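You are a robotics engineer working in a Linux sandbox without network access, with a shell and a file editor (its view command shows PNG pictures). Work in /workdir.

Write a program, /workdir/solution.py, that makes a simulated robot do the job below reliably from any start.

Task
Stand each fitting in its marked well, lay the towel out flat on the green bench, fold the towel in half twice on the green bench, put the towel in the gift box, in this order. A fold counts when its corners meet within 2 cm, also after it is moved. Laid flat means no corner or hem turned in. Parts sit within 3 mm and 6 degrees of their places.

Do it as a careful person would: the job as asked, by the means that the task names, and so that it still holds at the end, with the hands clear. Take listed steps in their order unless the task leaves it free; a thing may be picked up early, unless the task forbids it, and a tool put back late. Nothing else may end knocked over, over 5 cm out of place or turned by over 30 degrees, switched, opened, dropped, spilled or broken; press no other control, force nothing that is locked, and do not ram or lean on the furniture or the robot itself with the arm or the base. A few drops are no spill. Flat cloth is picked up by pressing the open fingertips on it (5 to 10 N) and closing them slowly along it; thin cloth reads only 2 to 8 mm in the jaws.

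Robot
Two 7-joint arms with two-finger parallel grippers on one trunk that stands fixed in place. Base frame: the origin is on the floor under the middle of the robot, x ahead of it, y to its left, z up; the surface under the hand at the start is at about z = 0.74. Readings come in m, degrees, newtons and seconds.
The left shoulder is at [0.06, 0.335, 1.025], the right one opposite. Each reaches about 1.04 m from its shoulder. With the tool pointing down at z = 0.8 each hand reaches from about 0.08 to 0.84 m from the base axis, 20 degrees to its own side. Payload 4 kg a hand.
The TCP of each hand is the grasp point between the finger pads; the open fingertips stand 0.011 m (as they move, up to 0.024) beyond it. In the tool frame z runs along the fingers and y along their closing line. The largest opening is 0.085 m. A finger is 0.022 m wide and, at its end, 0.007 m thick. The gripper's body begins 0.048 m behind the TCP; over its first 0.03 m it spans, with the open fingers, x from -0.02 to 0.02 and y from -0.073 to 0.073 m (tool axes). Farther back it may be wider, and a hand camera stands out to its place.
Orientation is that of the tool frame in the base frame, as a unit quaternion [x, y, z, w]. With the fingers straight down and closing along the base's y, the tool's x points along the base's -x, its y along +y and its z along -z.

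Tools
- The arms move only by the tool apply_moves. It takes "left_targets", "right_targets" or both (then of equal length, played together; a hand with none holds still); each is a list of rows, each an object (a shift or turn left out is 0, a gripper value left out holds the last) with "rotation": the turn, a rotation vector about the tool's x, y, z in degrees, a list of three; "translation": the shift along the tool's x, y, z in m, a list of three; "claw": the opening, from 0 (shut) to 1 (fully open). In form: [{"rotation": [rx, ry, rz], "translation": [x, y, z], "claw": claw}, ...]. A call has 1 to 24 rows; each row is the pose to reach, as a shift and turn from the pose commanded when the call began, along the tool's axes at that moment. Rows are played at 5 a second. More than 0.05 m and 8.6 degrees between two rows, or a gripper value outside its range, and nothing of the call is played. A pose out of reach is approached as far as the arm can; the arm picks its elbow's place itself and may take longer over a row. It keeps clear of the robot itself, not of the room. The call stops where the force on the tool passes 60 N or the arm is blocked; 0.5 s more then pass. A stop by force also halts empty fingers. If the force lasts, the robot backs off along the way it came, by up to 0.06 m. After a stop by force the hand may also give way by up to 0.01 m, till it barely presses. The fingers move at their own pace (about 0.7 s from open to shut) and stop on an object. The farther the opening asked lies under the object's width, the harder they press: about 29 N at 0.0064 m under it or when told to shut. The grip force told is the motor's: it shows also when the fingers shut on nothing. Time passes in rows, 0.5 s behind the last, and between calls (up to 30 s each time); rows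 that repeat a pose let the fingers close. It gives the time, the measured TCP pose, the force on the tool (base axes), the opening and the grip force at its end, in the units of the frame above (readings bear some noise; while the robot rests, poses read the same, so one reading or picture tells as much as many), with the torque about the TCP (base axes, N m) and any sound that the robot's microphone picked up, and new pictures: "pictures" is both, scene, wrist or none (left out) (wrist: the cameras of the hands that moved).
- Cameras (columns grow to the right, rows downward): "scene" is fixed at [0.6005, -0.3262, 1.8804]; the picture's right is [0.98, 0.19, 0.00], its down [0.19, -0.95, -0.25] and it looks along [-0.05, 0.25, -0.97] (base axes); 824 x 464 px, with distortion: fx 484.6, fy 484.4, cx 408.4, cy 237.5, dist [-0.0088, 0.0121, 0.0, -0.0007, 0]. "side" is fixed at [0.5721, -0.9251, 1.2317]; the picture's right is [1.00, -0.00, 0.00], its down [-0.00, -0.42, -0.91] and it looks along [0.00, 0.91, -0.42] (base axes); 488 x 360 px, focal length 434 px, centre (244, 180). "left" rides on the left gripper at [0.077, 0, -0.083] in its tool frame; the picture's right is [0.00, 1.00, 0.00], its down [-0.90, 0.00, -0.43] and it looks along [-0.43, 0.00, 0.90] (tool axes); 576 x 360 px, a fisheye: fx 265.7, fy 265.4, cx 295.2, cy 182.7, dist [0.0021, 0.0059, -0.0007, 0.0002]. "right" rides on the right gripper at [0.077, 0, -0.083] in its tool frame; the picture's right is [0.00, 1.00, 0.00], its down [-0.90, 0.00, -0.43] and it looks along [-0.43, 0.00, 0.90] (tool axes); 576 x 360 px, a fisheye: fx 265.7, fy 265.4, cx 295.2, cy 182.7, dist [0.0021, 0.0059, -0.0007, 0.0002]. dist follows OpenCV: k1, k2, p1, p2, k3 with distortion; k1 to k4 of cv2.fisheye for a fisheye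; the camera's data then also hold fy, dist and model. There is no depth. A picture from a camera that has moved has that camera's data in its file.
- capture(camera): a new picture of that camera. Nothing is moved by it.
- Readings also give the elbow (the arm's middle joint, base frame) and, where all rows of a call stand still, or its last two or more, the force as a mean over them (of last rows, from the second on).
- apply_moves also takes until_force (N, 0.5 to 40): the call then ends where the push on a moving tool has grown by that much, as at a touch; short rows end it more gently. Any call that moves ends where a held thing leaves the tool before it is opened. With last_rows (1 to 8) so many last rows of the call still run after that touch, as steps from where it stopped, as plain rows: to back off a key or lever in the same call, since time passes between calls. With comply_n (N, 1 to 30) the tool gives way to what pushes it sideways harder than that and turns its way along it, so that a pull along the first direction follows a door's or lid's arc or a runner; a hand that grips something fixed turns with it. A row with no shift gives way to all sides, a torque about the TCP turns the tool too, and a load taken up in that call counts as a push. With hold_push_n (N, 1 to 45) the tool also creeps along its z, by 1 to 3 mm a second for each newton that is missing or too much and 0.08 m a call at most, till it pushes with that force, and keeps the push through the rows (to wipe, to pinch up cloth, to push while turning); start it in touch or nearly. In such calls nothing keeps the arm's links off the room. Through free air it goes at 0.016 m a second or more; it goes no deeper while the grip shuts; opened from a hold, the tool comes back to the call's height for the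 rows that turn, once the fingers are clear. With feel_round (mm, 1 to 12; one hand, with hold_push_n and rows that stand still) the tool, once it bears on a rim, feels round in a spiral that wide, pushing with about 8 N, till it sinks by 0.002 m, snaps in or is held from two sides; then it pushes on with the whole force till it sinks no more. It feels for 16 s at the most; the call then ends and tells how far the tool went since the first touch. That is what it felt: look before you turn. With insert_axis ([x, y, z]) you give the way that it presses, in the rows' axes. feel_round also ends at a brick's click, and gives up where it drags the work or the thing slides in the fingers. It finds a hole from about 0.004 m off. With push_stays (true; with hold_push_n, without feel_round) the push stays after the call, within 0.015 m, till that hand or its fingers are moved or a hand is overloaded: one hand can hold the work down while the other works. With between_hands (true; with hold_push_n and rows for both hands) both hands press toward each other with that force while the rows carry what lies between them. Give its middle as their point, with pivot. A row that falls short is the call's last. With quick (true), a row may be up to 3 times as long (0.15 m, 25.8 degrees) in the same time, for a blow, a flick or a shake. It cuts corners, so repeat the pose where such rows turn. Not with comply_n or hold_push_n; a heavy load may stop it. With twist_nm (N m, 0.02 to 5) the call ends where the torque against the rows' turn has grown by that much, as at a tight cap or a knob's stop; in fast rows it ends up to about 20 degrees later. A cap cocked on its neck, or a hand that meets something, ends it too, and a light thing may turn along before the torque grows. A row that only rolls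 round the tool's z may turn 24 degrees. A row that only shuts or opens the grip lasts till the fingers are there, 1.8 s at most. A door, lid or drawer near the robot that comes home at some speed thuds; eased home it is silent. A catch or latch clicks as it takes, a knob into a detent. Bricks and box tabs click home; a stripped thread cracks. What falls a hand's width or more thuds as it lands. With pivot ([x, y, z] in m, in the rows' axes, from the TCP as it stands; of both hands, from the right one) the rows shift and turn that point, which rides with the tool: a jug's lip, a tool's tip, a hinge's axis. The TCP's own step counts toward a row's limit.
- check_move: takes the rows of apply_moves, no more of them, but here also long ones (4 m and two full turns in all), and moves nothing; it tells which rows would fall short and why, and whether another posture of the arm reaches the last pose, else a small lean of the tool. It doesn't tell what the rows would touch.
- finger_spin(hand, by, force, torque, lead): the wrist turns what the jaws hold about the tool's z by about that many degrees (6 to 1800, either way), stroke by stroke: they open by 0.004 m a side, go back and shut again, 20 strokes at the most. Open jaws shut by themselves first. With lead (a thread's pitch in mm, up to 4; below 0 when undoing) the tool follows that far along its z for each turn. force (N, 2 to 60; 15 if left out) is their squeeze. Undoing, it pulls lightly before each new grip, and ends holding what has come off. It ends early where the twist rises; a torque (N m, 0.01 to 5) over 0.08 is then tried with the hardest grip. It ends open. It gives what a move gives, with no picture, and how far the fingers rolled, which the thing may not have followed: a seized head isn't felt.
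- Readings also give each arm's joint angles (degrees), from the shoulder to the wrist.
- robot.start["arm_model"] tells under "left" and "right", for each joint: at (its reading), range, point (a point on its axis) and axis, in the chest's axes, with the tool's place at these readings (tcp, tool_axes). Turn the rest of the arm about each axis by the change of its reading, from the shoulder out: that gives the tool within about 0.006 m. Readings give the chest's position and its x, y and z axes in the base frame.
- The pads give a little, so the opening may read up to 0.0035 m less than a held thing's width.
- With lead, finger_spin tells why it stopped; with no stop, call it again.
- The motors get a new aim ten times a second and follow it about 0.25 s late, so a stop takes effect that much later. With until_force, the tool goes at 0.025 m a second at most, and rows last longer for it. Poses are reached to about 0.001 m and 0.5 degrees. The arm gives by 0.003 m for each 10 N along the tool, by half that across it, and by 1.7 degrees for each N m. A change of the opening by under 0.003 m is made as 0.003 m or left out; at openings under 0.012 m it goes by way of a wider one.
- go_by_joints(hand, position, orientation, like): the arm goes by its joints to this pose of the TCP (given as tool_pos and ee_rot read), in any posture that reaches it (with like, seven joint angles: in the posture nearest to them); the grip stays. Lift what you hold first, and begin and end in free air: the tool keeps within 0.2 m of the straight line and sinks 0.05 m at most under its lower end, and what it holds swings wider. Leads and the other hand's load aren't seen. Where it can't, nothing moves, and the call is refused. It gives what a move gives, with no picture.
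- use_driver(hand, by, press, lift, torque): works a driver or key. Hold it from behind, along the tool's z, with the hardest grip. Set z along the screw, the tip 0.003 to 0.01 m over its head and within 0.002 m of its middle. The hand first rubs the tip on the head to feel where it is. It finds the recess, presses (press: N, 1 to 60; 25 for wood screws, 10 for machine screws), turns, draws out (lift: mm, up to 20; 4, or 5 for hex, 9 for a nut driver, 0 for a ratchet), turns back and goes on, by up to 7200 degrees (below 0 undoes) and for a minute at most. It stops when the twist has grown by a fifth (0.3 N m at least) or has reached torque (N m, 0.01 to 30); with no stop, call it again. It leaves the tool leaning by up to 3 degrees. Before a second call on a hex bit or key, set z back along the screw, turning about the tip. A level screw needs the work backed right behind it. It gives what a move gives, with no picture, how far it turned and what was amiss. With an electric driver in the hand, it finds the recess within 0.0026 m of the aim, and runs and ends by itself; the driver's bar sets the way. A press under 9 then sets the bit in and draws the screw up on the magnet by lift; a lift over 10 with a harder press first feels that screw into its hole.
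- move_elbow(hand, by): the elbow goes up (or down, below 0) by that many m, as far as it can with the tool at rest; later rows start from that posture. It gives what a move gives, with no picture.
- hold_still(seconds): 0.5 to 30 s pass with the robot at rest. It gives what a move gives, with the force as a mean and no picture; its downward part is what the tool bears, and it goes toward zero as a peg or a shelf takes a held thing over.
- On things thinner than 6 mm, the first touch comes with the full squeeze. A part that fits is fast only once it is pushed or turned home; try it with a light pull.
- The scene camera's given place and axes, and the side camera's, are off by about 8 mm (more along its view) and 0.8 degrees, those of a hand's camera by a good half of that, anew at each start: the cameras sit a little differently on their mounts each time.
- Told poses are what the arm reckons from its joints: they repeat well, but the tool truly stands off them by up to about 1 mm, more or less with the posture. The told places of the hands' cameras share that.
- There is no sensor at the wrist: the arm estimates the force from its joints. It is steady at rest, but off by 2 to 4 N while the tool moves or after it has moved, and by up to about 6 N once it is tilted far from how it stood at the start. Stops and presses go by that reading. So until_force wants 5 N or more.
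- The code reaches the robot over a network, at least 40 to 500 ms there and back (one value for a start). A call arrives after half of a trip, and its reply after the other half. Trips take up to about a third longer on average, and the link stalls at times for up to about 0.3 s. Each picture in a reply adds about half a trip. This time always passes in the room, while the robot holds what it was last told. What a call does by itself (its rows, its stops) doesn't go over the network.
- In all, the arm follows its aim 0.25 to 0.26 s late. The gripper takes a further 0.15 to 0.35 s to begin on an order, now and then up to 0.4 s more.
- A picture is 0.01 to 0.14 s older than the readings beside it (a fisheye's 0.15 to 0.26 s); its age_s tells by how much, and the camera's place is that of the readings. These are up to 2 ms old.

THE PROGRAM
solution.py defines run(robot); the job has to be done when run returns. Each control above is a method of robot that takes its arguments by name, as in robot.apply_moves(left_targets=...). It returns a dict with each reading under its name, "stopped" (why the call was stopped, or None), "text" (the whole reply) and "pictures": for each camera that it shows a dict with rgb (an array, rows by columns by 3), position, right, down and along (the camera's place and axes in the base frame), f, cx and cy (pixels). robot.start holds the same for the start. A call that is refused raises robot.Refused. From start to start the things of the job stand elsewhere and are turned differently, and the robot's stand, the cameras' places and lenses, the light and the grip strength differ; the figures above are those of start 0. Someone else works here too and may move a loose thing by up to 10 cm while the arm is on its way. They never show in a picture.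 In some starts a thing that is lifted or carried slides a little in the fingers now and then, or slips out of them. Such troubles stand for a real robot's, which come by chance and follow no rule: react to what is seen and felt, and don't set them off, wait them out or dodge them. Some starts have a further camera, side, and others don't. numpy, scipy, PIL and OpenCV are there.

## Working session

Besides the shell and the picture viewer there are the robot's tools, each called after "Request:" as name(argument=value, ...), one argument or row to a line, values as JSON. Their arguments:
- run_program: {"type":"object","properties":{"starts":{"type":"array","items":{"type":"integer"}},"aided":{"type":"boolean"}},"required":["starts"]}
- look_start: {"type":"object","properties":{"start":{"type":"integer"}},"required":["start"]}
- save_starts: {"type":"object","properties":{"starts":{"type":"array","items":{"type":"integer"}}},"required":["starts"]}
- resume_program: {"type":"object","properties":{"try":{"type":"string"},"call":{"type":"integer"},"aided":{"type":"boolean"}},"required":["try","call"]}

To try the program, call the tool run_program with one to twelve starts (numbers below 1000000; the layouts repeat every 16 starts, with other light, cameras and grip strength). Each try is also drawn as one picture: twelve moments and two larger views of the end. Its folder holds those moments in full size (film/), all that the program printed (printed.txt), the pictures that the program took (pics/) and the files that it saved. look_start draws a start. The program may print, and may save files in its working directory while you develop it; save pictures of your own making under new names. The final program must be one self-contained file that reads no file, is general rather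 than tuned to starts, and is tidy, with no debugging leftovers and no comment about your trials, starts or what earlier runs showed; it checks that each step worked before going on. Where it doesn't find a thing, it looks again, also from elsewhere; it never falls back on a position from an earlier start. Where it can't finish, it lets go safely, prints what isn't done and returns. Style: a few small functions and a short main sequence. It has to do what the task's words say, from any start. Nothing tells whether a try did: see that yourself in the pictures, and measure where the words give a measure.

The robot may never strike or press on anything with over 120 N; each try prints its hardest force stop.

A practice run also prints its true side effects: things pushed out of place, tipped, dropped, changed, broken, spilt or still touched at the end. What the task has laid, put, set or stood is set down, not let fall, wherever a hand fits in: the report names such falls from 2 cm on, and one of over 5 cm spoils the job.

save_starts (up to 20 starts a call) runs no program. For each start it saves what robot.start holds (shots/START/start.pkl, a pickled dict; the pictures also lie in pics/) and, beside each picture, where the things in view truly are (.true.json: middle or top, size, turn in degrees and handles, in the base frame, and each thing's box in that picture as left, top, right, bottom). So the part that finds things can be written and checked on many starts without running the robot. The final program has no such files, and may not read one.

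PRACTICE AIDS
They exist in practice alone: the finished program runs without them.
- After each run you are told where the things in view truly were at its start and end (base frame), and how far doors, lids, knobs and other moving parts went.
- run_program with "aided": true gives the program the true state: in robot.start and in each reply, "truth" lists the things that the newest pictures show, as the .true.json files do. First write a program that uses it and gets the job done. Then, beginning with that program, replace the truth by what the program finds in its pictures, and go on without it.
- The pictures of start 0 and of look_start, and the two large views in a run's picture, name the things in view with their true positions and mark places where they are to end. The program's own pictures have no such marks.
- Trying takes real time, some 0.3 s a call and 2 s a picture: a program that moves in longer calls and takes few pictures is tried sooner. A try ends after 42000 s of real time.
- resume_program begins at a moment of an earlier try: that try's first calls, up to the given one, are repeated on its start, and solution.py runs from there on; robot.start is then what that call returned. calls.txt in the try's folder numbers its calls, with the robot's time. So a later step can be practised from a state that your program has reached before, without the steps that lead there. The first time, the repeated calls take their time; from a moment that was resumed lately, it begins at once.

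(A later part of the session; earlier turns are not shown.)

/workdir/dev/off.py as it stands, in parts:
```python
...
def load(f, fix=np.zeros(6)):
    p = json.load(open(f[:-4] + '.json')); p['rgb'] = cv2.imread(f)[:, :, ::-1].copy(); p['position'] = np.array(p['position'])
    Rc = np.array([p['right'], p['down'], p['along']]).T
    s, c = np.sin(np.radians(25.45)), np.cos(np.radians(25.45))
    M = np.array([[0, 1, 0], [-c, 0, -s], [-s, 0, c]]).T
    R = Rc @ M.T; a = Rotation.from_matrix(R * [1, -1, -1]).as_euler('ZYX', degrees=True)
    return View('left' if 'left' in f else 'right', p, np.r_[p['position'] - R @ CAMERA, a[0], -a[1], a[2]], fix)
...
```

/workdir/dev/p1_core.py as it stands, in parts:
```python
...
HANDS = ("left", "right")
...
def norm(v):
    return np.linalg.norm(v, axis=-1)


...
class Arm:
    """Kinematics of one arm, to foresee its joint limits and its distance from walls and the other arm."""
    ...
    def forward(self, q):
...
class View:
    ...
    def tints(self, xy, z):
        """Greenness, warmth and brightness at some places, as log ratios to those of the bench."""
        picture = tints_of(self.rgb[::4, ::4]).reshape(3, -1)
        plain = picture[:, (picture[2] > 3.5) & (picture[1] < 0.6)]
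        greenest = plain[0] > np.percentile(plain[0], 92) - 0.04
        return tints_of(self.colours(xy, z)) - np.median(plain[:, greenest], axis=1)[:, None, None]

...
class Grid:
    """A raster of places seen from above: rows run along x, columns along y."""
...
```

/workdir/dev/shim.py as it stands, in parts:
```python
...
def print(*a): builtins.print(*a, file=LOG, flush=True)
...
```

View /tmp/o2.png

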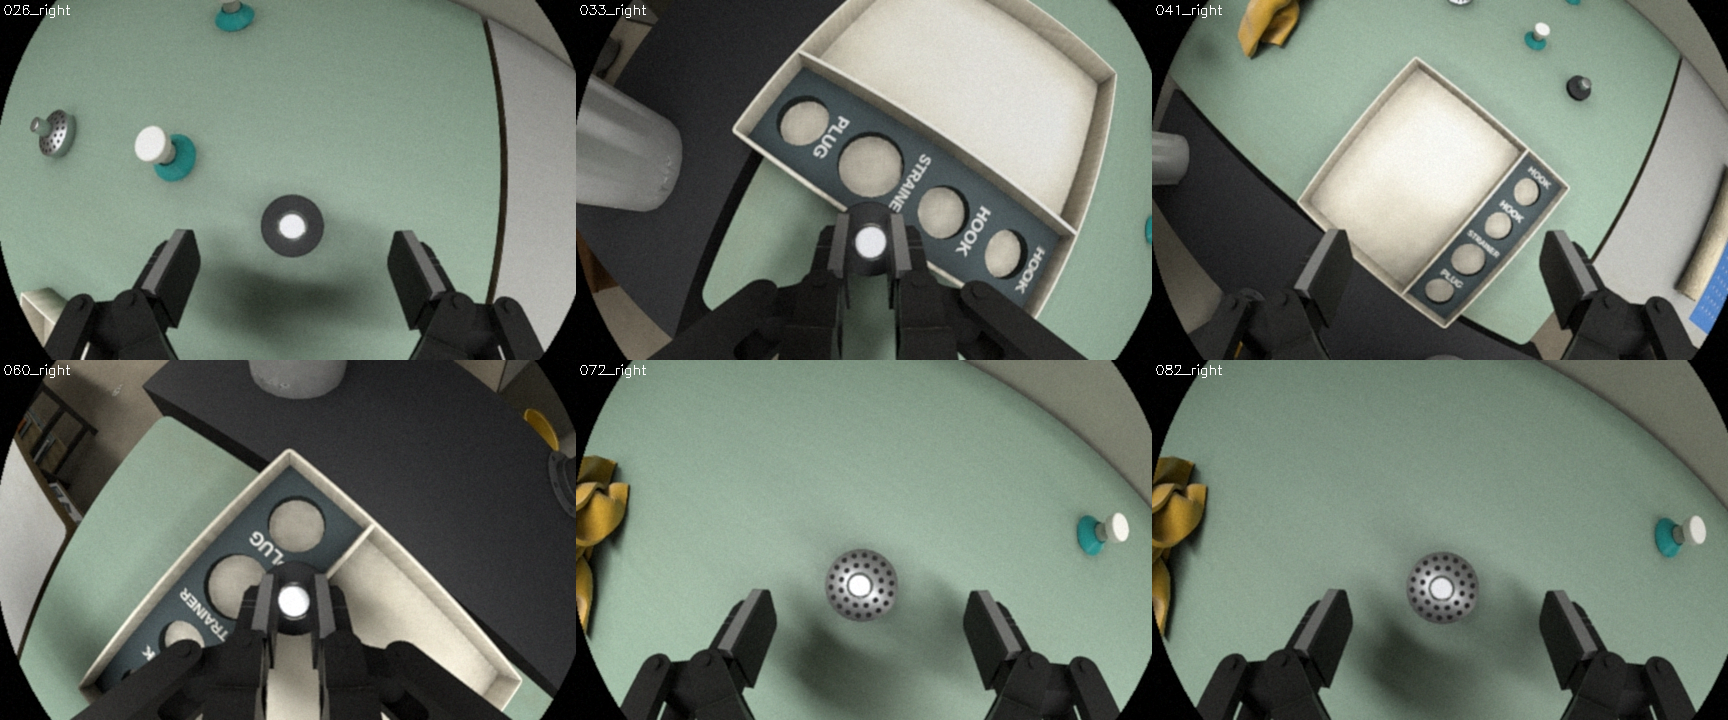

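View /workdir/runs/022_start51/film.png

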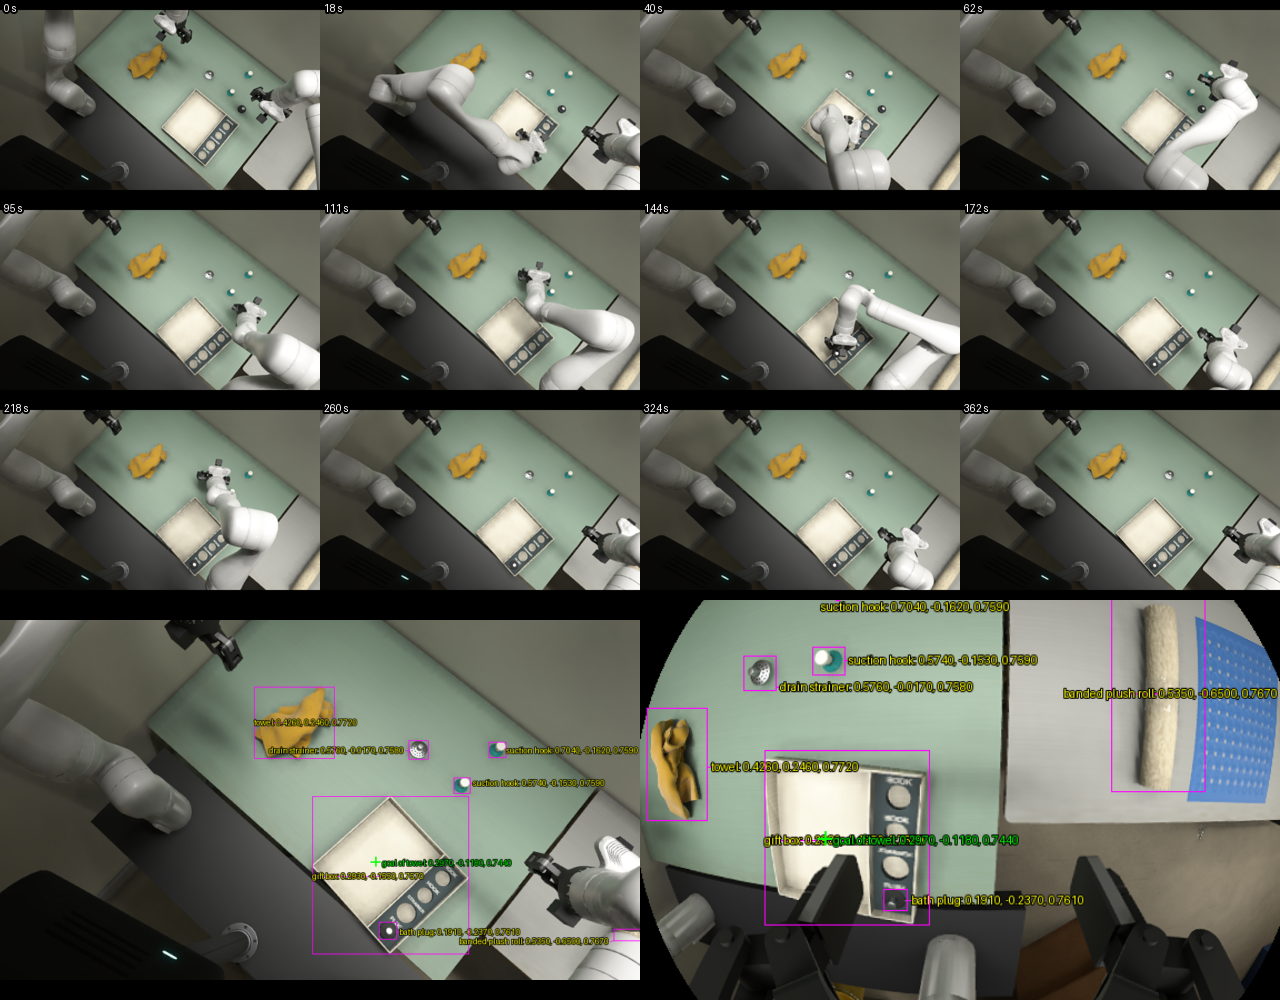

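```bash
cd /workdir/runs; cat > /tmp/g5.py <<'E'
exec(open('/workdir/dev/off.py').read())
S=pickle.load(open('/workdir/shots/51/start.pkl','rb')) if os.path.exists('/workdir/shots/51') else pickle.load(open('/workdir/shots/3/start.pkl','rb'))
A={h:Arm(S,h) for h in HANDS}
L=dict(pickle.load(open('022_start51/log.pkl','rb')))
for n in range(17,26): print(n,np.round(L[n]['right_joint angles']))
for q in np.linspace(np.radians(L[24]['right_joint angles']),np.radians(L[25]['right_joint angles']),9): print(A['right'].forward(q)[0].round(3))
import re
big=[]
for d in glob.glob('02[12]_*'):
    L=dict(pickle.load(open(d+'/log.pkl','rb')))
    for l in open(d+'/log.txt'):
        m=re.match(r'(\d+) \S+ go_by_joints<(\S+) ([LR]) \S+ \S+ (\S+)',l)
        if m:
            n=int(m[1]); h='left' if m[3]=='L' else 'right'; p=max(k for k in L if k<n)
            a,b=np.radians(L[p][h+'_joint angles']),np.radians(L[n][h+'_joint angles'])
            P=np.array([A[h].forward(q)[0] for q in np.linspace(a,b,9)])
            if float(m[4])<.92: big.append((round(np.degrees(np.abs(a-b).max())),float(m[4]),round(norm(P-P[0]).max(),3),round(P[:,2].min(),3),d[-2:],n))
print(len(big)); print(*sorted(big)[::-1][:25],sep='\n')
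v=load('022_start51/v/072_right.png'); g=Grid((.45,-.15),(.7,.1),.0015); t=v.tints(g.xy,.752)
print(t[0][::10,::10].round(2))
E
python3 /tmp/g5.py
```

```text
17 [-20.  19. -45. 132.  27.  31. -28.]
18 [-20.  19. -45. 132.  27.  31. -28.]
19 [-64.  56. -80. 126.  42.  48.  58.]
20 [-15.  24.   0. 127. -34.  45. 141.]
21 [-15.  24.   0. 127. -34.  45. 141.]
22 [ 55.  22.  54. 104. -34.  41.  31.]
23 [ 55.  22.  54. 104. -34.  41.  31.]
24 [  41.   41.   43.  135. -134.   35.  128.]
25 [  9.  35.  -1. 134.  -1. -24.   2.]
[ 0.529 -0.246  0.808]
[ 0.472 -0.25   0.772]
[ 0.427 -0.267  0.753]
[ 0.402 -0.292  0.746]
[ 0.4   -0.315  0.747]
[ 0.421 -0.328  0.753]
[ 0.456 -0.322  0.764]
[ 0.496 -0.295  0.781]
[ 0.53  -0.246  0.807]
106
(135, 0.8076, np.float64(0.16), np.float64(0.745), '51', 26)
(133, 0.8074, np.float64(0.158), np.float64(0.746), '51', 25)
(117, 0.812, np.float64(0.072), np.float64(0.785), '66', 26)
(115, 0.8728, np.float64(0.07), np.float64(0.873), '64', 300)
(93, 0.8525, np.float64(0.112), np.float64(0.781), '57', 11)
(93, 0.8518, np.float64(0.109), np.float64(0.786), '51', 11)
(92, 0.8516, np.float64(0.108), np.float64(0.787), '51', 11)
(91, 0.852, np.float64(0.106), np.float64(0.785), '59', 11)
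(91, 0.8516, np.float64(0.106), np.float64(0.784), '55', 11)
(90, 0.8525, np.float64(0.103), np.float64(0.788), '67', 11)
(90, 0.8525, np.float64(0.102), np.float64(0.787), '58', 11)
(87, 0.8523, np.float64(0.097), np.float64(0.789), '64', 11)
(87, 0.8517, np.float64(0.097), np.float64(0.789), '71', 11)
(86, 0.8519, np.float64(0.096), np.float64(0.789), '66', 11)
(86, 0.8517, np.float64(0.089), np.float64(0.79), '62', 11)
(85, 0.8524, np.float64(0.092), np.float64(0.791), '60', 11)
(84, 0.8524, np.float64(0.083), np.float64(0.795), '54', 11)
(84, 0.8523, np.float64(0.089), np.float64(0.795), '63', 11)
(84, 0.8521, np.float64(0.089), np.float64(0.791), '73', 11)
(84, 0.8517, np.float64(0.084), np.float64(0.794), '70', 11)
(83, 0.8522, np.float64(0.091), np.float64(0.823), '51', 20)
(83, 0.8522, np.float64(0.087), np.float64(0.793), '65', 12)
(83, 0.8516, np.float64(0.087), np.float64(0.794), '69', 12)
(81, 0.8521, np.float64(0.082), np.float64(0.795), '52', 11)
(81, 0.8517, np.float64(0.084), np.float64(0.828), '72', 20)
[[-0.13 -0.13 -0.13 -0.13 -0.13 -0.13 -0.13 -0.13 -0.13 -0.13  0.   -0.05 -0.09 -0.11 -0.1   0.    0.  ]
 [-0.13 -0.13 -0.13 -0.13 -0.13 -0.13 -0.13 -0.13 -0.13 -0.   -0.01 -0.01 -0.08 -0.08 -0.04 -0.    0.  ]
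 [-0.13 -0.13 -0.13 -0.13 -0.13 -0.13 -0.13 -0.13  0.01  0.01 -0.01 -0.03 -0.06 -0.11 -0.   -0.   -0.  ]
 [-0.13 -0.13 -0.13 -0.13 -0.13 -0.13 -0.    0.01  0.    0.01  0.    0.01 -0.02 -0.11 -0.01 -0.   -0.01]
 [-0.13 -0.13 -0.13 -0.13 -0.07  0.   -0.01 -0.01  0.02  0.01  0.01  0.   -0.03 -0.11 -0.01 -0.01 -0.01]
 [-0.13 -0.13 -0.04 -0.01 -0.01 -0.01 -0.   -0.    0.01  0.02  0.    0.   -0.02 -0.08 -0.01 -0.01 -0.  ]
 [-0.11 -0.01 -0.01 -0.02 -0.02 -0.02 -0.   -0.01 -0.01 -0.01  0.   -0.   -0.02 -0.02 -0.01 -0.01 -0.01]
 [-0.06 -0.02 -0.02 -0.01 -0.01  0.01 -0.   -0.   -0.01 -0.11 -0.03 -0.02 -0.02 -0.01 -0.01 -0.01 -0.01]
 [-0.09 -0.04 -0.02 -0.01 -0.   -0.    0.01 -0.01 -0.11 -0.13 -0.12 -0.03 -0.02 -0.02 -0.01 -0.01 -0.  ]
 [-0.14 -0.11 -0.04 -0.04 -0.01  0.01  0.   -0.01 -0.11 -0.11 -0.12 -0.02 -0.02 -0.01 -0.01 -0.01 -0.  ]
 [-0.01 -0.02 -0.1  -0.11 -0.03 -0.    0.   -0.02 -0.02 -0.03 -0.02 -0.02 -0.01 -0.01 -0.01 -0.01 -0.  ]
 [-0.   -0.   -0.01 -0.   -0.03 -0.01 -0.01 -0.01 -0.01 -0.01 -0.01 -0.01 -0.01 -0.01  0.   -0.   -0.  ]
 [-0.   -0.   -0.   -0.   -0.01 -0.01 -0.01 -0.01 -0.01 -0.01 -0.01 -0.01 -0.01 -0.    0.   -0.01 -0.  ]
 [-0.   -0.01 -0.   -0.   -0.   -0.   -0.01 -0.   -0.   -0.   -0.01 -0.    0.   -0.01 -0.    0.   -0.  ]
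 [ 0.    0.    0.    0.   -0.    0.   -0.01  0.   -0.01 -0.   -0.    0.    0.    0.    0.    0.    0.  ]
 [ 0.   -0.    0.   -0.    0.    0.    0.    0.   -0.01  0.   -0.    0.01 -0.    0.   -0.    0.    0.  ]
 [ 0.35  0.01  0.01  0.    0.01  0.01  0.01  0.   -0.    0.   -0.    0.    0.01  0.01  0.01  0.02  0.  ]]
```

```bash
cd /workdir; wc -l dev/p[0-9]_*.py; cat dev/p1_core.py
```

```text
  425 dev/p1_core.py
  169 dev/p2_box.py
  256 dev/p3_fit.py
  112 dev/p4_see.py
  187 dev/p5_hold.py
  302 dev/p6_towel.py
 1451 total
"""Pack the gift box: fittings into their wells, then the towel laid flat, folded twice and put in.

A pose is an array (x, y, z, heading, tilt, roll): the TCP, the direction of the hand's camera side,
the lean of the fingers toward that side, and their lean along the closing line (m and degrees).
"""
import collections
import contextlib
import itertools

import cv2
import numpy as np
from scipy import ndimage
from scipy.optimize import least_squares
from scipy.spatial.transform import Rotation

HANDS = ("left", "right")
OTHER = {"left": "right", "right": "left"}
OPEN = 0.085
FINGERTIP = 0.023
CAMERA = np.array([0.077, 0.0, -0.083])
BENCH_Z = 0.74
NOTHING = np.array([[9.0, 0, 0, 0]])
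TRUNK = np.array([(0, -0.2, 1.02, 0.085), (0, 0, 1.02, 0.085), (0, 0.2, 1.02, 0.085), (0, 0, 0.85, 0.085)])
HAND_BALLS = np.array([(0, 0, 0, 0.025), (0, 0.04, -0.04, 0.033), (0, -0.04, -0.04, 0.033), (0, 0, -0.09, 0.045),
                       (0, 0, -0.16, 0.048), (0, 0, -0.23, 0.05), (0.077, 0, -0.09, 0.04)])


class Failed(Exception):
    """The job can't be finished."""


class Mishap(Exception):
    """A step went wrong and has to be begun again."""


# ---------------------------------------------------------------- geometry

def norm(v):
    return np.linalg.norm(v, axis=-1)


def unit(v):
    return np.asarray(v, float) / norm(v)


def cross(a, b):
    return a[..., 0] * b[..., 1] - a[..., 1] * b[..., 0]


def along(degrees):
    return np.stack([np.cos(np.radians(degrees)), np.sin(np.radians(degrees))], -1)


def bearing(v):
    return np.degrees(np.arctan2(v[1], v[0]))


def wrap(degrees, period=360):
    return (degrees + period / 2) % period - period / 2


def raised(xy, z):
    return np.concatenate([xy, np.broadcast_to(z, xy.shape[:-1])[..., None]], -1)


def axes_of(pose):
    turn = Rotation.from_euler("ZYX", [pose[3], -pose[4], pose[5]], degrees=True)
    return turn.as_matrix() * [1, -1, -1]


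def pose_at(xy, z, heading=0.0, tilt=0.0, roll=0.0, point=(0, 0, FINGERTIP)):
    """The pose that brings a point of the tool, by default the fingertips, to a place."""
    pose = np.array([xy[0], xy[1], z, heading, tilt, roll], float)
    pose[:3] -= axes_of(pose) @ point
    return pose


def shifted(pose, xy=(0, 0), z=0.0):
    return pose + np.array([xy[0], xy[1], z, 0, 0, 0])


def fill_in(tracks, step, turn=8.0):
    """Even steps through the poses of one or two hands (hand, pose, 6), without the first pose."""
    parts = []
    for a, b in zip(tracks.swapaxes(0, 1), tracks.swapaxes(0, 1)[1:]):
        count = max(norm((b - a)[:, :3]).max() / step, np.abs(b - a)[:, 3:].sum(1).max() / turn, 1)
        parts.extend(np.linspace(a, b, int(np.ceil(count)) + 1)[1:])
    return np.array(parts).swapaxes(0, 1)


# ---------------------------------------------------------------- arms

class Arm:
    """Kinematics of one arm, to foresee its joint limits and its distance from walls and the other arm."""

    def __init__(self, start, hand):
        model, chest = start["arm_model"][hand], np.array(start["chest position"])
        self.side = 1 if hand == "left" else -1
        self.at, self.limits = np.radians(model["at"]), np.radians(model["range"])
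        self.points, self.axes = np.array(model["point"]) + chest, np.array(model["axis"])
        self.tcp, self.tool = np.array(model["tcp"]) + chest, np.array(model["tool_axes"]).T
        self.walls, self.other = np.array([9.0, 9.0]), None

    def azimuth(self, xy):
        return bearing(np.asarray(xy)[:2] - self.points[1, :2])

    def forward(self, q):
        turn, shift, points, axes = np.eye(3), np.zeros(3), [], []
        own_turns = Rotation.from_rotvec(self.axes * (q - self.at)[:, None]).as_matrix()
        for point, axis, own in zip(self.points, self.axes, own_turns):
            points.append(turn @ point + shift)
            axes.append(turn @ axis)
            turn, shift = turn @ own, shift + turn @ (point - own @ point)
        return turn @ self.tcp + shift, turn @ self.tool, np.array(points), np.array(axes)

    def solve(self, q, pose, elbow=None):
        """Joints for a pose by the least motion from q, or with the elbow's swivel given."""
        goal = axes_of(pose)
        for _ in range(30):
            tcp, tool, points, axes = self.forward(q)
            miss = np.r_[pose[:3] - tcp, Rotation.from_matrix(goal @ tool.T).as_rotvec()]
            jacobian = np.vstack([np.cross(axes, tcp - points).T, axes.T])
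            if elbow is not None:
                miss = np.r_[miss, 0.2 * (elbow - q[2])]
                jacobian = np.vstack([jacobian, 0.2 * np.eye(7)[2]])
            if norm(miss) < 0.002:
                return q
            step = jacobian.T @ np.linalg.solve(jacobian @ jacobian.T + 1e-4 * np.eye(len(miss)), miss)
            q = q + step * min(1, 0.4 / np.abs(step).max())
        return None

    def posture(self, pose):
        """Joints for a pose with the elbow up and a little inward."""
        azimuth = self.azimuth(pose)
        seed = np.radians([-self.side * azimuth, 30, 0, 90, 0, 60, self.side * (azimuth - pose[3])])
        return self.solve(seed, pose, elbow=0.1 + 0.1 * self.side)

    def balls(self, q):
        """Balls (x, y, z, radius) that cover the arm; the first seven are its links."""
        tcp, tool, points, _ = self.forward(q)
        links = np.vstack([np.linspace(*points[[1, 3]], 5)[2:], np.linspace(*points[[3, 5]], 5)[1:]])
        return np.vstack([np.c_[links, np.full(7, 0.06)], np.c_[tcp + HAND_BALLS[:, :3] @ tool.T, HAND_BALLS[:, 3]]])

    def clearance(self, q, other):
        own, other = self.balls(q), np.vstack([other, TRUNK, (*self.points[1] * (1, -1, 1), 0.08)])
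        apart = norm(own[:, None, :3] - other[:, :3]) - own[:, 3:] - other[:, 3]
        return min(apart.min(), (self.walls - own[:, :2] - own[:, 3:]).min(), own[:7, 2].min() - BENCH_Z - 0.11)

    def slack(self, q, other=None):
        """The room left to joint limits and obstacles, in m (a degree counts as 4 mm)."""
        if q is None:
            return -1.0
        joints = min((q - self.limits[:, 0]).min(), (self.limits[:, 1] - q).min(), (q[3] - 0.25) / 2)
        return min(np.degrees(joints) * 0.004, self.clearance(q, self.other if other is None else other))

    def rehearse(self, poses, q=None):
        """The least slack on the way through some poses, and the joints at the end."""
        q = self.posture(poses[0]) if q is None else q
        least = self.slack(q)
        for pose in fill_in(np.array([[poses[0], *poses]]), 0.06, 15)[0]:
            if q is None or least < -0.05:
                return min(least, -0.05), None
            before, q = q, self.solve(q, pose)
            least = min(least, self.slack(q), 1 if q is None else (0.7 - np.abs(q - before).max()) / 5)
        return least, q

    def first_fit(self, ways, enough=0.02):
        """The first of some lists of poses that leaves enough slack, else the one that leaves most."""
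        tried = []
        for way in ways:
            tried.append((self.rehearse(way)[0], way))
            if tried[-1][0] >= enough:
                break
        return max(tried, key=lambda entry: entry[0])


class Rig:
    """The robot, moved by poses in the base frame."""

    def __init__(self, robot):
        self.robot = robot
        self.arms = {hand: Arm(robot.start, hand) for hand in HANDS}
        self.heading = {hand: -arm.side * robot.start[hand + "_joint angles"][6] for hand, arm in self.arms.items()}
        self.camera_fix = {hand: np.zeros(6) for hand in HANDS}
        self.note(robot.start)

    def note(self, reply):
        self.reply = reply
        for hand, arm in self.arms.items():
            self.arms[OTHER[hand]].other = arm.balls(self.joints(hand))

    def pose(self, hand):
        turn = Rotation.from_quat(self.reply[hand + "_ee_rot"]).as_matrix() * [1, -1, -1]
        heading, tilt, roll = Rotation.from_matrix(turn).as_euler("ZYX", degrees=True)
        self.heading[hand] += wrap(heading - self.heading[hand])
        return np.r_[self.reply[hand + "_tool_pos"], self.heading[hand], -tilt, roll]

    def tip(self, hand):
        pose = self.pose(hand)
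        return pose[:3] + axes_of(pose)[:, 2] * FINGERTIP

    def width(self, hand):
        return self.reply[hand + "_width"]

    def joints(self, hand):
        return np.radians(self.reply[hand + "_joint angles"])

    def tracks(self, ways, step):
        return fill_in(np.array([np.vstack([self.pose(hand), ways[hand]]) for hand in ways]), step)

    def rehearse(self, ways, measure=Arm.slack, elbows=()):
        """The least slack, or clearance, at the start and on the way of some hands that move together."""
        joints, least = {hand: self.joints(hand) for hand in HANDS}, []
        for hand, elbow in zip(ways, elbows):
            joints[hand] = self.arms[hand].solve(joints[hand], self.pose(hand), elbow)
            if joints[hand] is None:
                return -1.0, -1.0
        for poses in [(), *self.tracks(ways, 0.04).swapaxes(0, 1)]:
            joints.update({hand: self.arms[hand].solve(joints[hand], pose) for hand, pose in zip(ways, poses)})
            if any(q is None for q in joints.values()):
                return least[0], -1.0
            least.append(min(measure(self.arms[hand], joints[hand], self.arms[OTHER[hand]].balls(joints[OTHER[hand]]))
                             for hand in ways))
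        return least[0], min(least)

    def move(self, ways, grip=None, step=0.04, rest=0, ease=False, **options):
        """Takes each hand through its poses, with one opening or one per row; tells if it fell short."""
        first, least = self.rehearse(ways, Arm.clearance)
        if least < min(first - 0.003, -0.005):
            raise Mishap("a move would leave an arm no room")
        origins = {hand: self.pose(hand) for hand in ways}
        tracks = self.tracks(ways, step)
        if ease:
            padded = np.concatenate([np.array([*origins.values()])[:, None]] * 5 + [tracks] + [tracks[:, -1:]] * 5, 1)
            tracks = np.lib.stride_tricks.sliding_window_view(padded, 6, axis=1).mean(-1)
        tracks = np.concatenate([tracks] + [tracks[:, -1:]] * rest, 1)
        for first in range(0, tracks.shape[1], 24):
            targets = {}
            for hand, track in zip(ways, tracks):
                origin = track[first - 1] if first else origins[hand]
                rows = [self.row(origin, pose) for pose in track[first:first + 24]]
                if grip is not None:
                    openings = np.atleast_1d(grip)
                    for index, row in enumerate(rows, first):
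                        row["claw"] = float(openings[min(index, len(openings) - 1)] / OPEN)
                targets[hand + "_targets"] = rows
                self.heading[hand] = track[first + len(rows) // 2, 3]
            self.note(self.robot.apply_moves(**targets, **options))
            short = max(norm(self.pose(hand)[:3] - track[first:first + 24][-1, :3]) for hand, track in zip(ways, tracks))
            if self.reply["stopped"] or short > 0.03 and "hold_push_n" not in options:
                return True
        return False

    @staticmethod
    def row(origin, pose):
        back = axes_of(origin).T
        return {"translation": (back @ (pose - origin)[:3]).tolist(),
                "rotation": Rotation.from_matrix(back @ axes_of(pose)).as_rotvec(degrees=True).tolist()}

    def stay(self, hands, grip=None, rows=1, **options):
        return self.move({hand: self.pose(hand) for hand in hands}, grip, rest=rows - 1, **options)

    def lift(self, hands, by, grip=None, step=0.03):
        return self.move({hand: shifted(self.pose(hand), z=by) for hand in hands}, grip, step)

    def travel(self, hand, goal, then=(), grip=None):
        """Takes an empty hand to a pose, arriving in a posture that suits the poses that follow."""
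        arm, here = self.arms[hand], self.pose(hand)
        needed = min(0.01, arm.slack(self.joints(hand)) - 0.003)
        aside = shifted((here + goal) / 2, (0, 0.12 * arm.side))
        for route in ([goal], [aside, goal], [shifted(aside, (-0.12, 0), 0.05), goal]):
            slack, q = arm.rehearse([here, *route], self.joints(hand))
            if slack > max(needed, -0.05):
                if self.move({hand: route}, grip):
                    raise Mishap("a hand was stopped on its way")
                if abs(q[2]) > 0.6 or arm.rehearse([goal, *then], q)[0] < 0.025:
                    self.set_posture(hand, goal)
                return
        if grip is not None and abs(grip - self.width(hand)) > 0.004:
            self.stay([hand], grip)
        for pose in [here, *fill_in(np.array([[here, goal]]), 0.25, 70)[0]]:
            self.set_posture(hand, pose)
        if norm(self.pose(hand)[:3] - goal[:3]) > 0.004:
            self.move({hand: goal})

    def set_posture(self, hand, pose):
        """Goes to a pose by the joints, into the arm's usual posture, if there is room for that."""
        arm, now = self.arms[hand], self.joints(hand)
        q = arm.posture(pose)
        if arm.slack(q) < 0 or np.abs(q - now).max() < 0.15:
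            return
        if min(arm.clearance(between, arm.other) for between in np.linspace(now, q, 12)[1:]) > 0.005:
            self.go_by_joints(hand, pose, q)

    def go_by_joints(self, hand, pose, q):
        with contextlib.suppress(self.robot.Refused):
            self.note(self.robot.go_by_joints(
                hand=hand, position=pose[:3].tolist(), like=np.degrees(q).tolist(),
                orientation=Rotation.from_matrix(axes_of(pose)).as_quat().tolist()))
            self.heading[hand] = pose[3]

    def make_room(self, ways):
        """Swings the elbows, with the hands at rest, if the moves to come leave too little room."""
        best = self.rehearse(ways)[1], ()
        if min(self.pose(hand)[2] for hand in ways) < 0.9:
            for hand in ways:
                if best[0] < 0.025 and abs(self.joints(hand)[2]) > 0.2:
                    self.note(self.robot.move_elbow(hand=hand, by=0.15))
            return
        for elbows in itertools.product((0.25, 0.55, -0.05, 0.85), repeat=len(ways)):
            if best[0] < 0.05:
                best = max(best, (self.rehearse(ways, elbows=elbows)[1] - 0.005, elbows))
        for hand, elbow in sorted(zip(ways, best[1]), key=lambda entry: entry[1] - self.joints(entry[0])[2]):
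            arm, here, q = self.arms[hand], self.pose(hand), self.joints(hand)
            for swivel in np.linspace(q[2], elbow, int(abs(elbow - q[2]) / 0.35 + 1.7))[1:]:
                q = arm.solve(q, here, swivel)
                if arm.slack(q) < 0.01:
                    break
                self.go_by_joints(hand, here, q)

    def park(self, hand):
        goal = pose_at((0.34, 0.36), 1.08) if hand == "left" else pose_at((0.42, -0.36), 1.05, 0, 10)
        if norm(self.pose(hand) - goal) > 2 or norm(self.pose(hand)[:3] - goal[:3]) > 0.02:
            self.travel(hand, goal, grip=OPEN)

    def look(self, hand):
        """A picture from a hand's camera, once the hand has come to rest."""
        self.stay([hand], pictures="wrist")
        return View(hand, self.reply["pictures"][hand], self.pose(hand), self.camera_fix[hand])

    def look_at(self, hand, xy, distance, turn=0.0, tilts=(25, 15, 35, 5, 45, -5, 55, -15)):
        """Brings a hand's camera to face a place on the bench and takes a picture."""
        arm = self.arms[hand]
        focus = CAMERA + distance * np.array([-0.37, 0, 0.93])
        ways = ([pose_at(xy, BENCH_Z, arm.azimuth(xy) + turn + extra, tilt, point=focus)]
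                for extra in (0, -35, 35) for tilt in tilts)
        self.travel(hand, arm.first_fit(ways)[1][0], grip=OPEN)
        return self.look(hand)


# ---------------------------------------------------------------- pictures

class View:
    """A picture from a hand's fisheye camera, with a correction of the camera's told place."""

    def __init__(self, hand, picture, pose, fix):
        self.hand, self.picture, self.pose, self.rgb = hand, picture, pose, picture["rgb"]
        told = np.array([picture["right"], picture["down"], picture["along"]]).T
        self.position = picture["position"] + told @ fix[:3]
        self.axes = told @ Rotation.from_rotvec(fix[3:]).as_matrix()
        self.focal = np.array([picture["f"], picture["fy"]])
        self.centre = np.array([picture["cx"], picture["cy"]])
        self.angles = np.linspace(0, 2, 400)
        self.radii = self.angles * np.polyval([*picture["dist"][::-1], 1], self.angles ** 2)

    def corrected(self, fix):
        return View(self.hand, self.picture, self.pose, fix)

    def pixels(self, xy, z):
        seen = (raised(xy, z) - self.position) @ self.axes
        off = norm(seen[..., :2]) + 1e-9
        radius = np.interp(np.arctan2(off, seen[..., 2]), self.angles, self.radii)
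        return seen[..., :2] * (radius / off)[..., None] * self.focal + self.centre

    def ground(self, pixels, z):
        flat = (pixels - self.centre) / self.focal
        off = norm(flat)[..., None] + 1e-9
        angle = np.interp(off, self.radii, self.angles)
        rays = np.concatenate([flat / off * np.sin(angle), np.cos(angle)], -1) @ self.axes.T
        return self.position[:2] + rays[..., :2] * (z - self.position[2]) / rays[..., 2:]

    def colours(self, xy, z):
        where = self.pixels(xy, z).astype(np.float32)
        return cv2.remap(self.rgb.astype(np.float32), where[..., 0], where[..., 1], cv2.INTER_LINEAR)

    def tints(self, xy, z):
        """Greenness, warmth and brightness at some places, as log ratios to those of the bench."""
        picture = tints_of(self.rgb[::4, ::4]).reshape(3, -1)
        plain = picture[:, (picture[2] > 3.5) & (picture[1] < 0.6)]
        greenest = plain[0] > np.percentile(plain[0], 92) - 0.04
        return tints_of(self.colours(xy, z)) - np.median(plain[:, greenest], axis=1)[:, None, None]

    def sees(self, xy, z):
        """Which places are in the picture and not behind the open fingers."""
        off = self.pixels(xy, z) - self.centre
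        size = np.array(self.rgb.shape[1::-1])
        inside = (np.abs(off + self.centre - size / 2) < size / 2 - 3).all(-1) & (norm(off / self.focal) < 1.02)
        tool = axes_of(self.pose)
        eye = (self.position - self.pose[:3]) @ tool
        rays = (raised(xy, z) - self.position) @ tool
        front = eye + rays * ((eye[0] - 0.013) / np.maximum(-rays[..., :1], 1e-6))
        side, depth = np.abs(front[..., 1]), front[..., 2]
        hidden = (depth < 0.017) & (side > 0.027) & (side < 0.07 - np.minimum(depth, 0)) | (depth < -0.042)
        return inside & ~hidden


class Grid:
    """A raster of places seen from above: rows run along x, columns along y."""

    def __init__(self, low, high, cell):
        self.low, self.cell = np.array(low, float), cell
        self.xy = np.stack(np.meshgrid(*[np.arange(a, b, cell) for a, b in zip(low, high)], indexing="ij"), -1)

    def place(self, index):
        return self.low + np.asarray(index) * self.cell


def largest(mask):
    labels, count = ndimage.label(mask)
    return labels == 1 + np.argmax(np.bincount(labels.ravel())[1:]) if count else mask


def tints_of(rgb):
    red, green, blue = np.moveaxis(np.log(cv2.GaussianBlur(rgb.astype(np.float32), (0, 0), 0.8) + 8), -1, 0)
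    return np.array([green - 0.7 * red - 0.3 * blue, red - blue, green])


def edge_ring(view, centre, radius, z, signal, inward, outward):
    """Pixels where a signal falls most steeply on rays that cross a circle."""
    rays, steps = along(np.arange(0, 360, 7.5)), np.arange(radius - inward, radius + outward, 0.0002)
    places = centre + rays[:, None] * steps[None, :, None]
    slope = ndimage.gaussian_filter1d(signal(view.colours(places, z)), 3.5, axis=1, order=1)
    steepest = slope.argmin(1)
    found = places[np.arange(len(rays)), steepest][(steepest > 2) & (steepest < len(steps) - 3)]
    return view.pixels(found, z)
```

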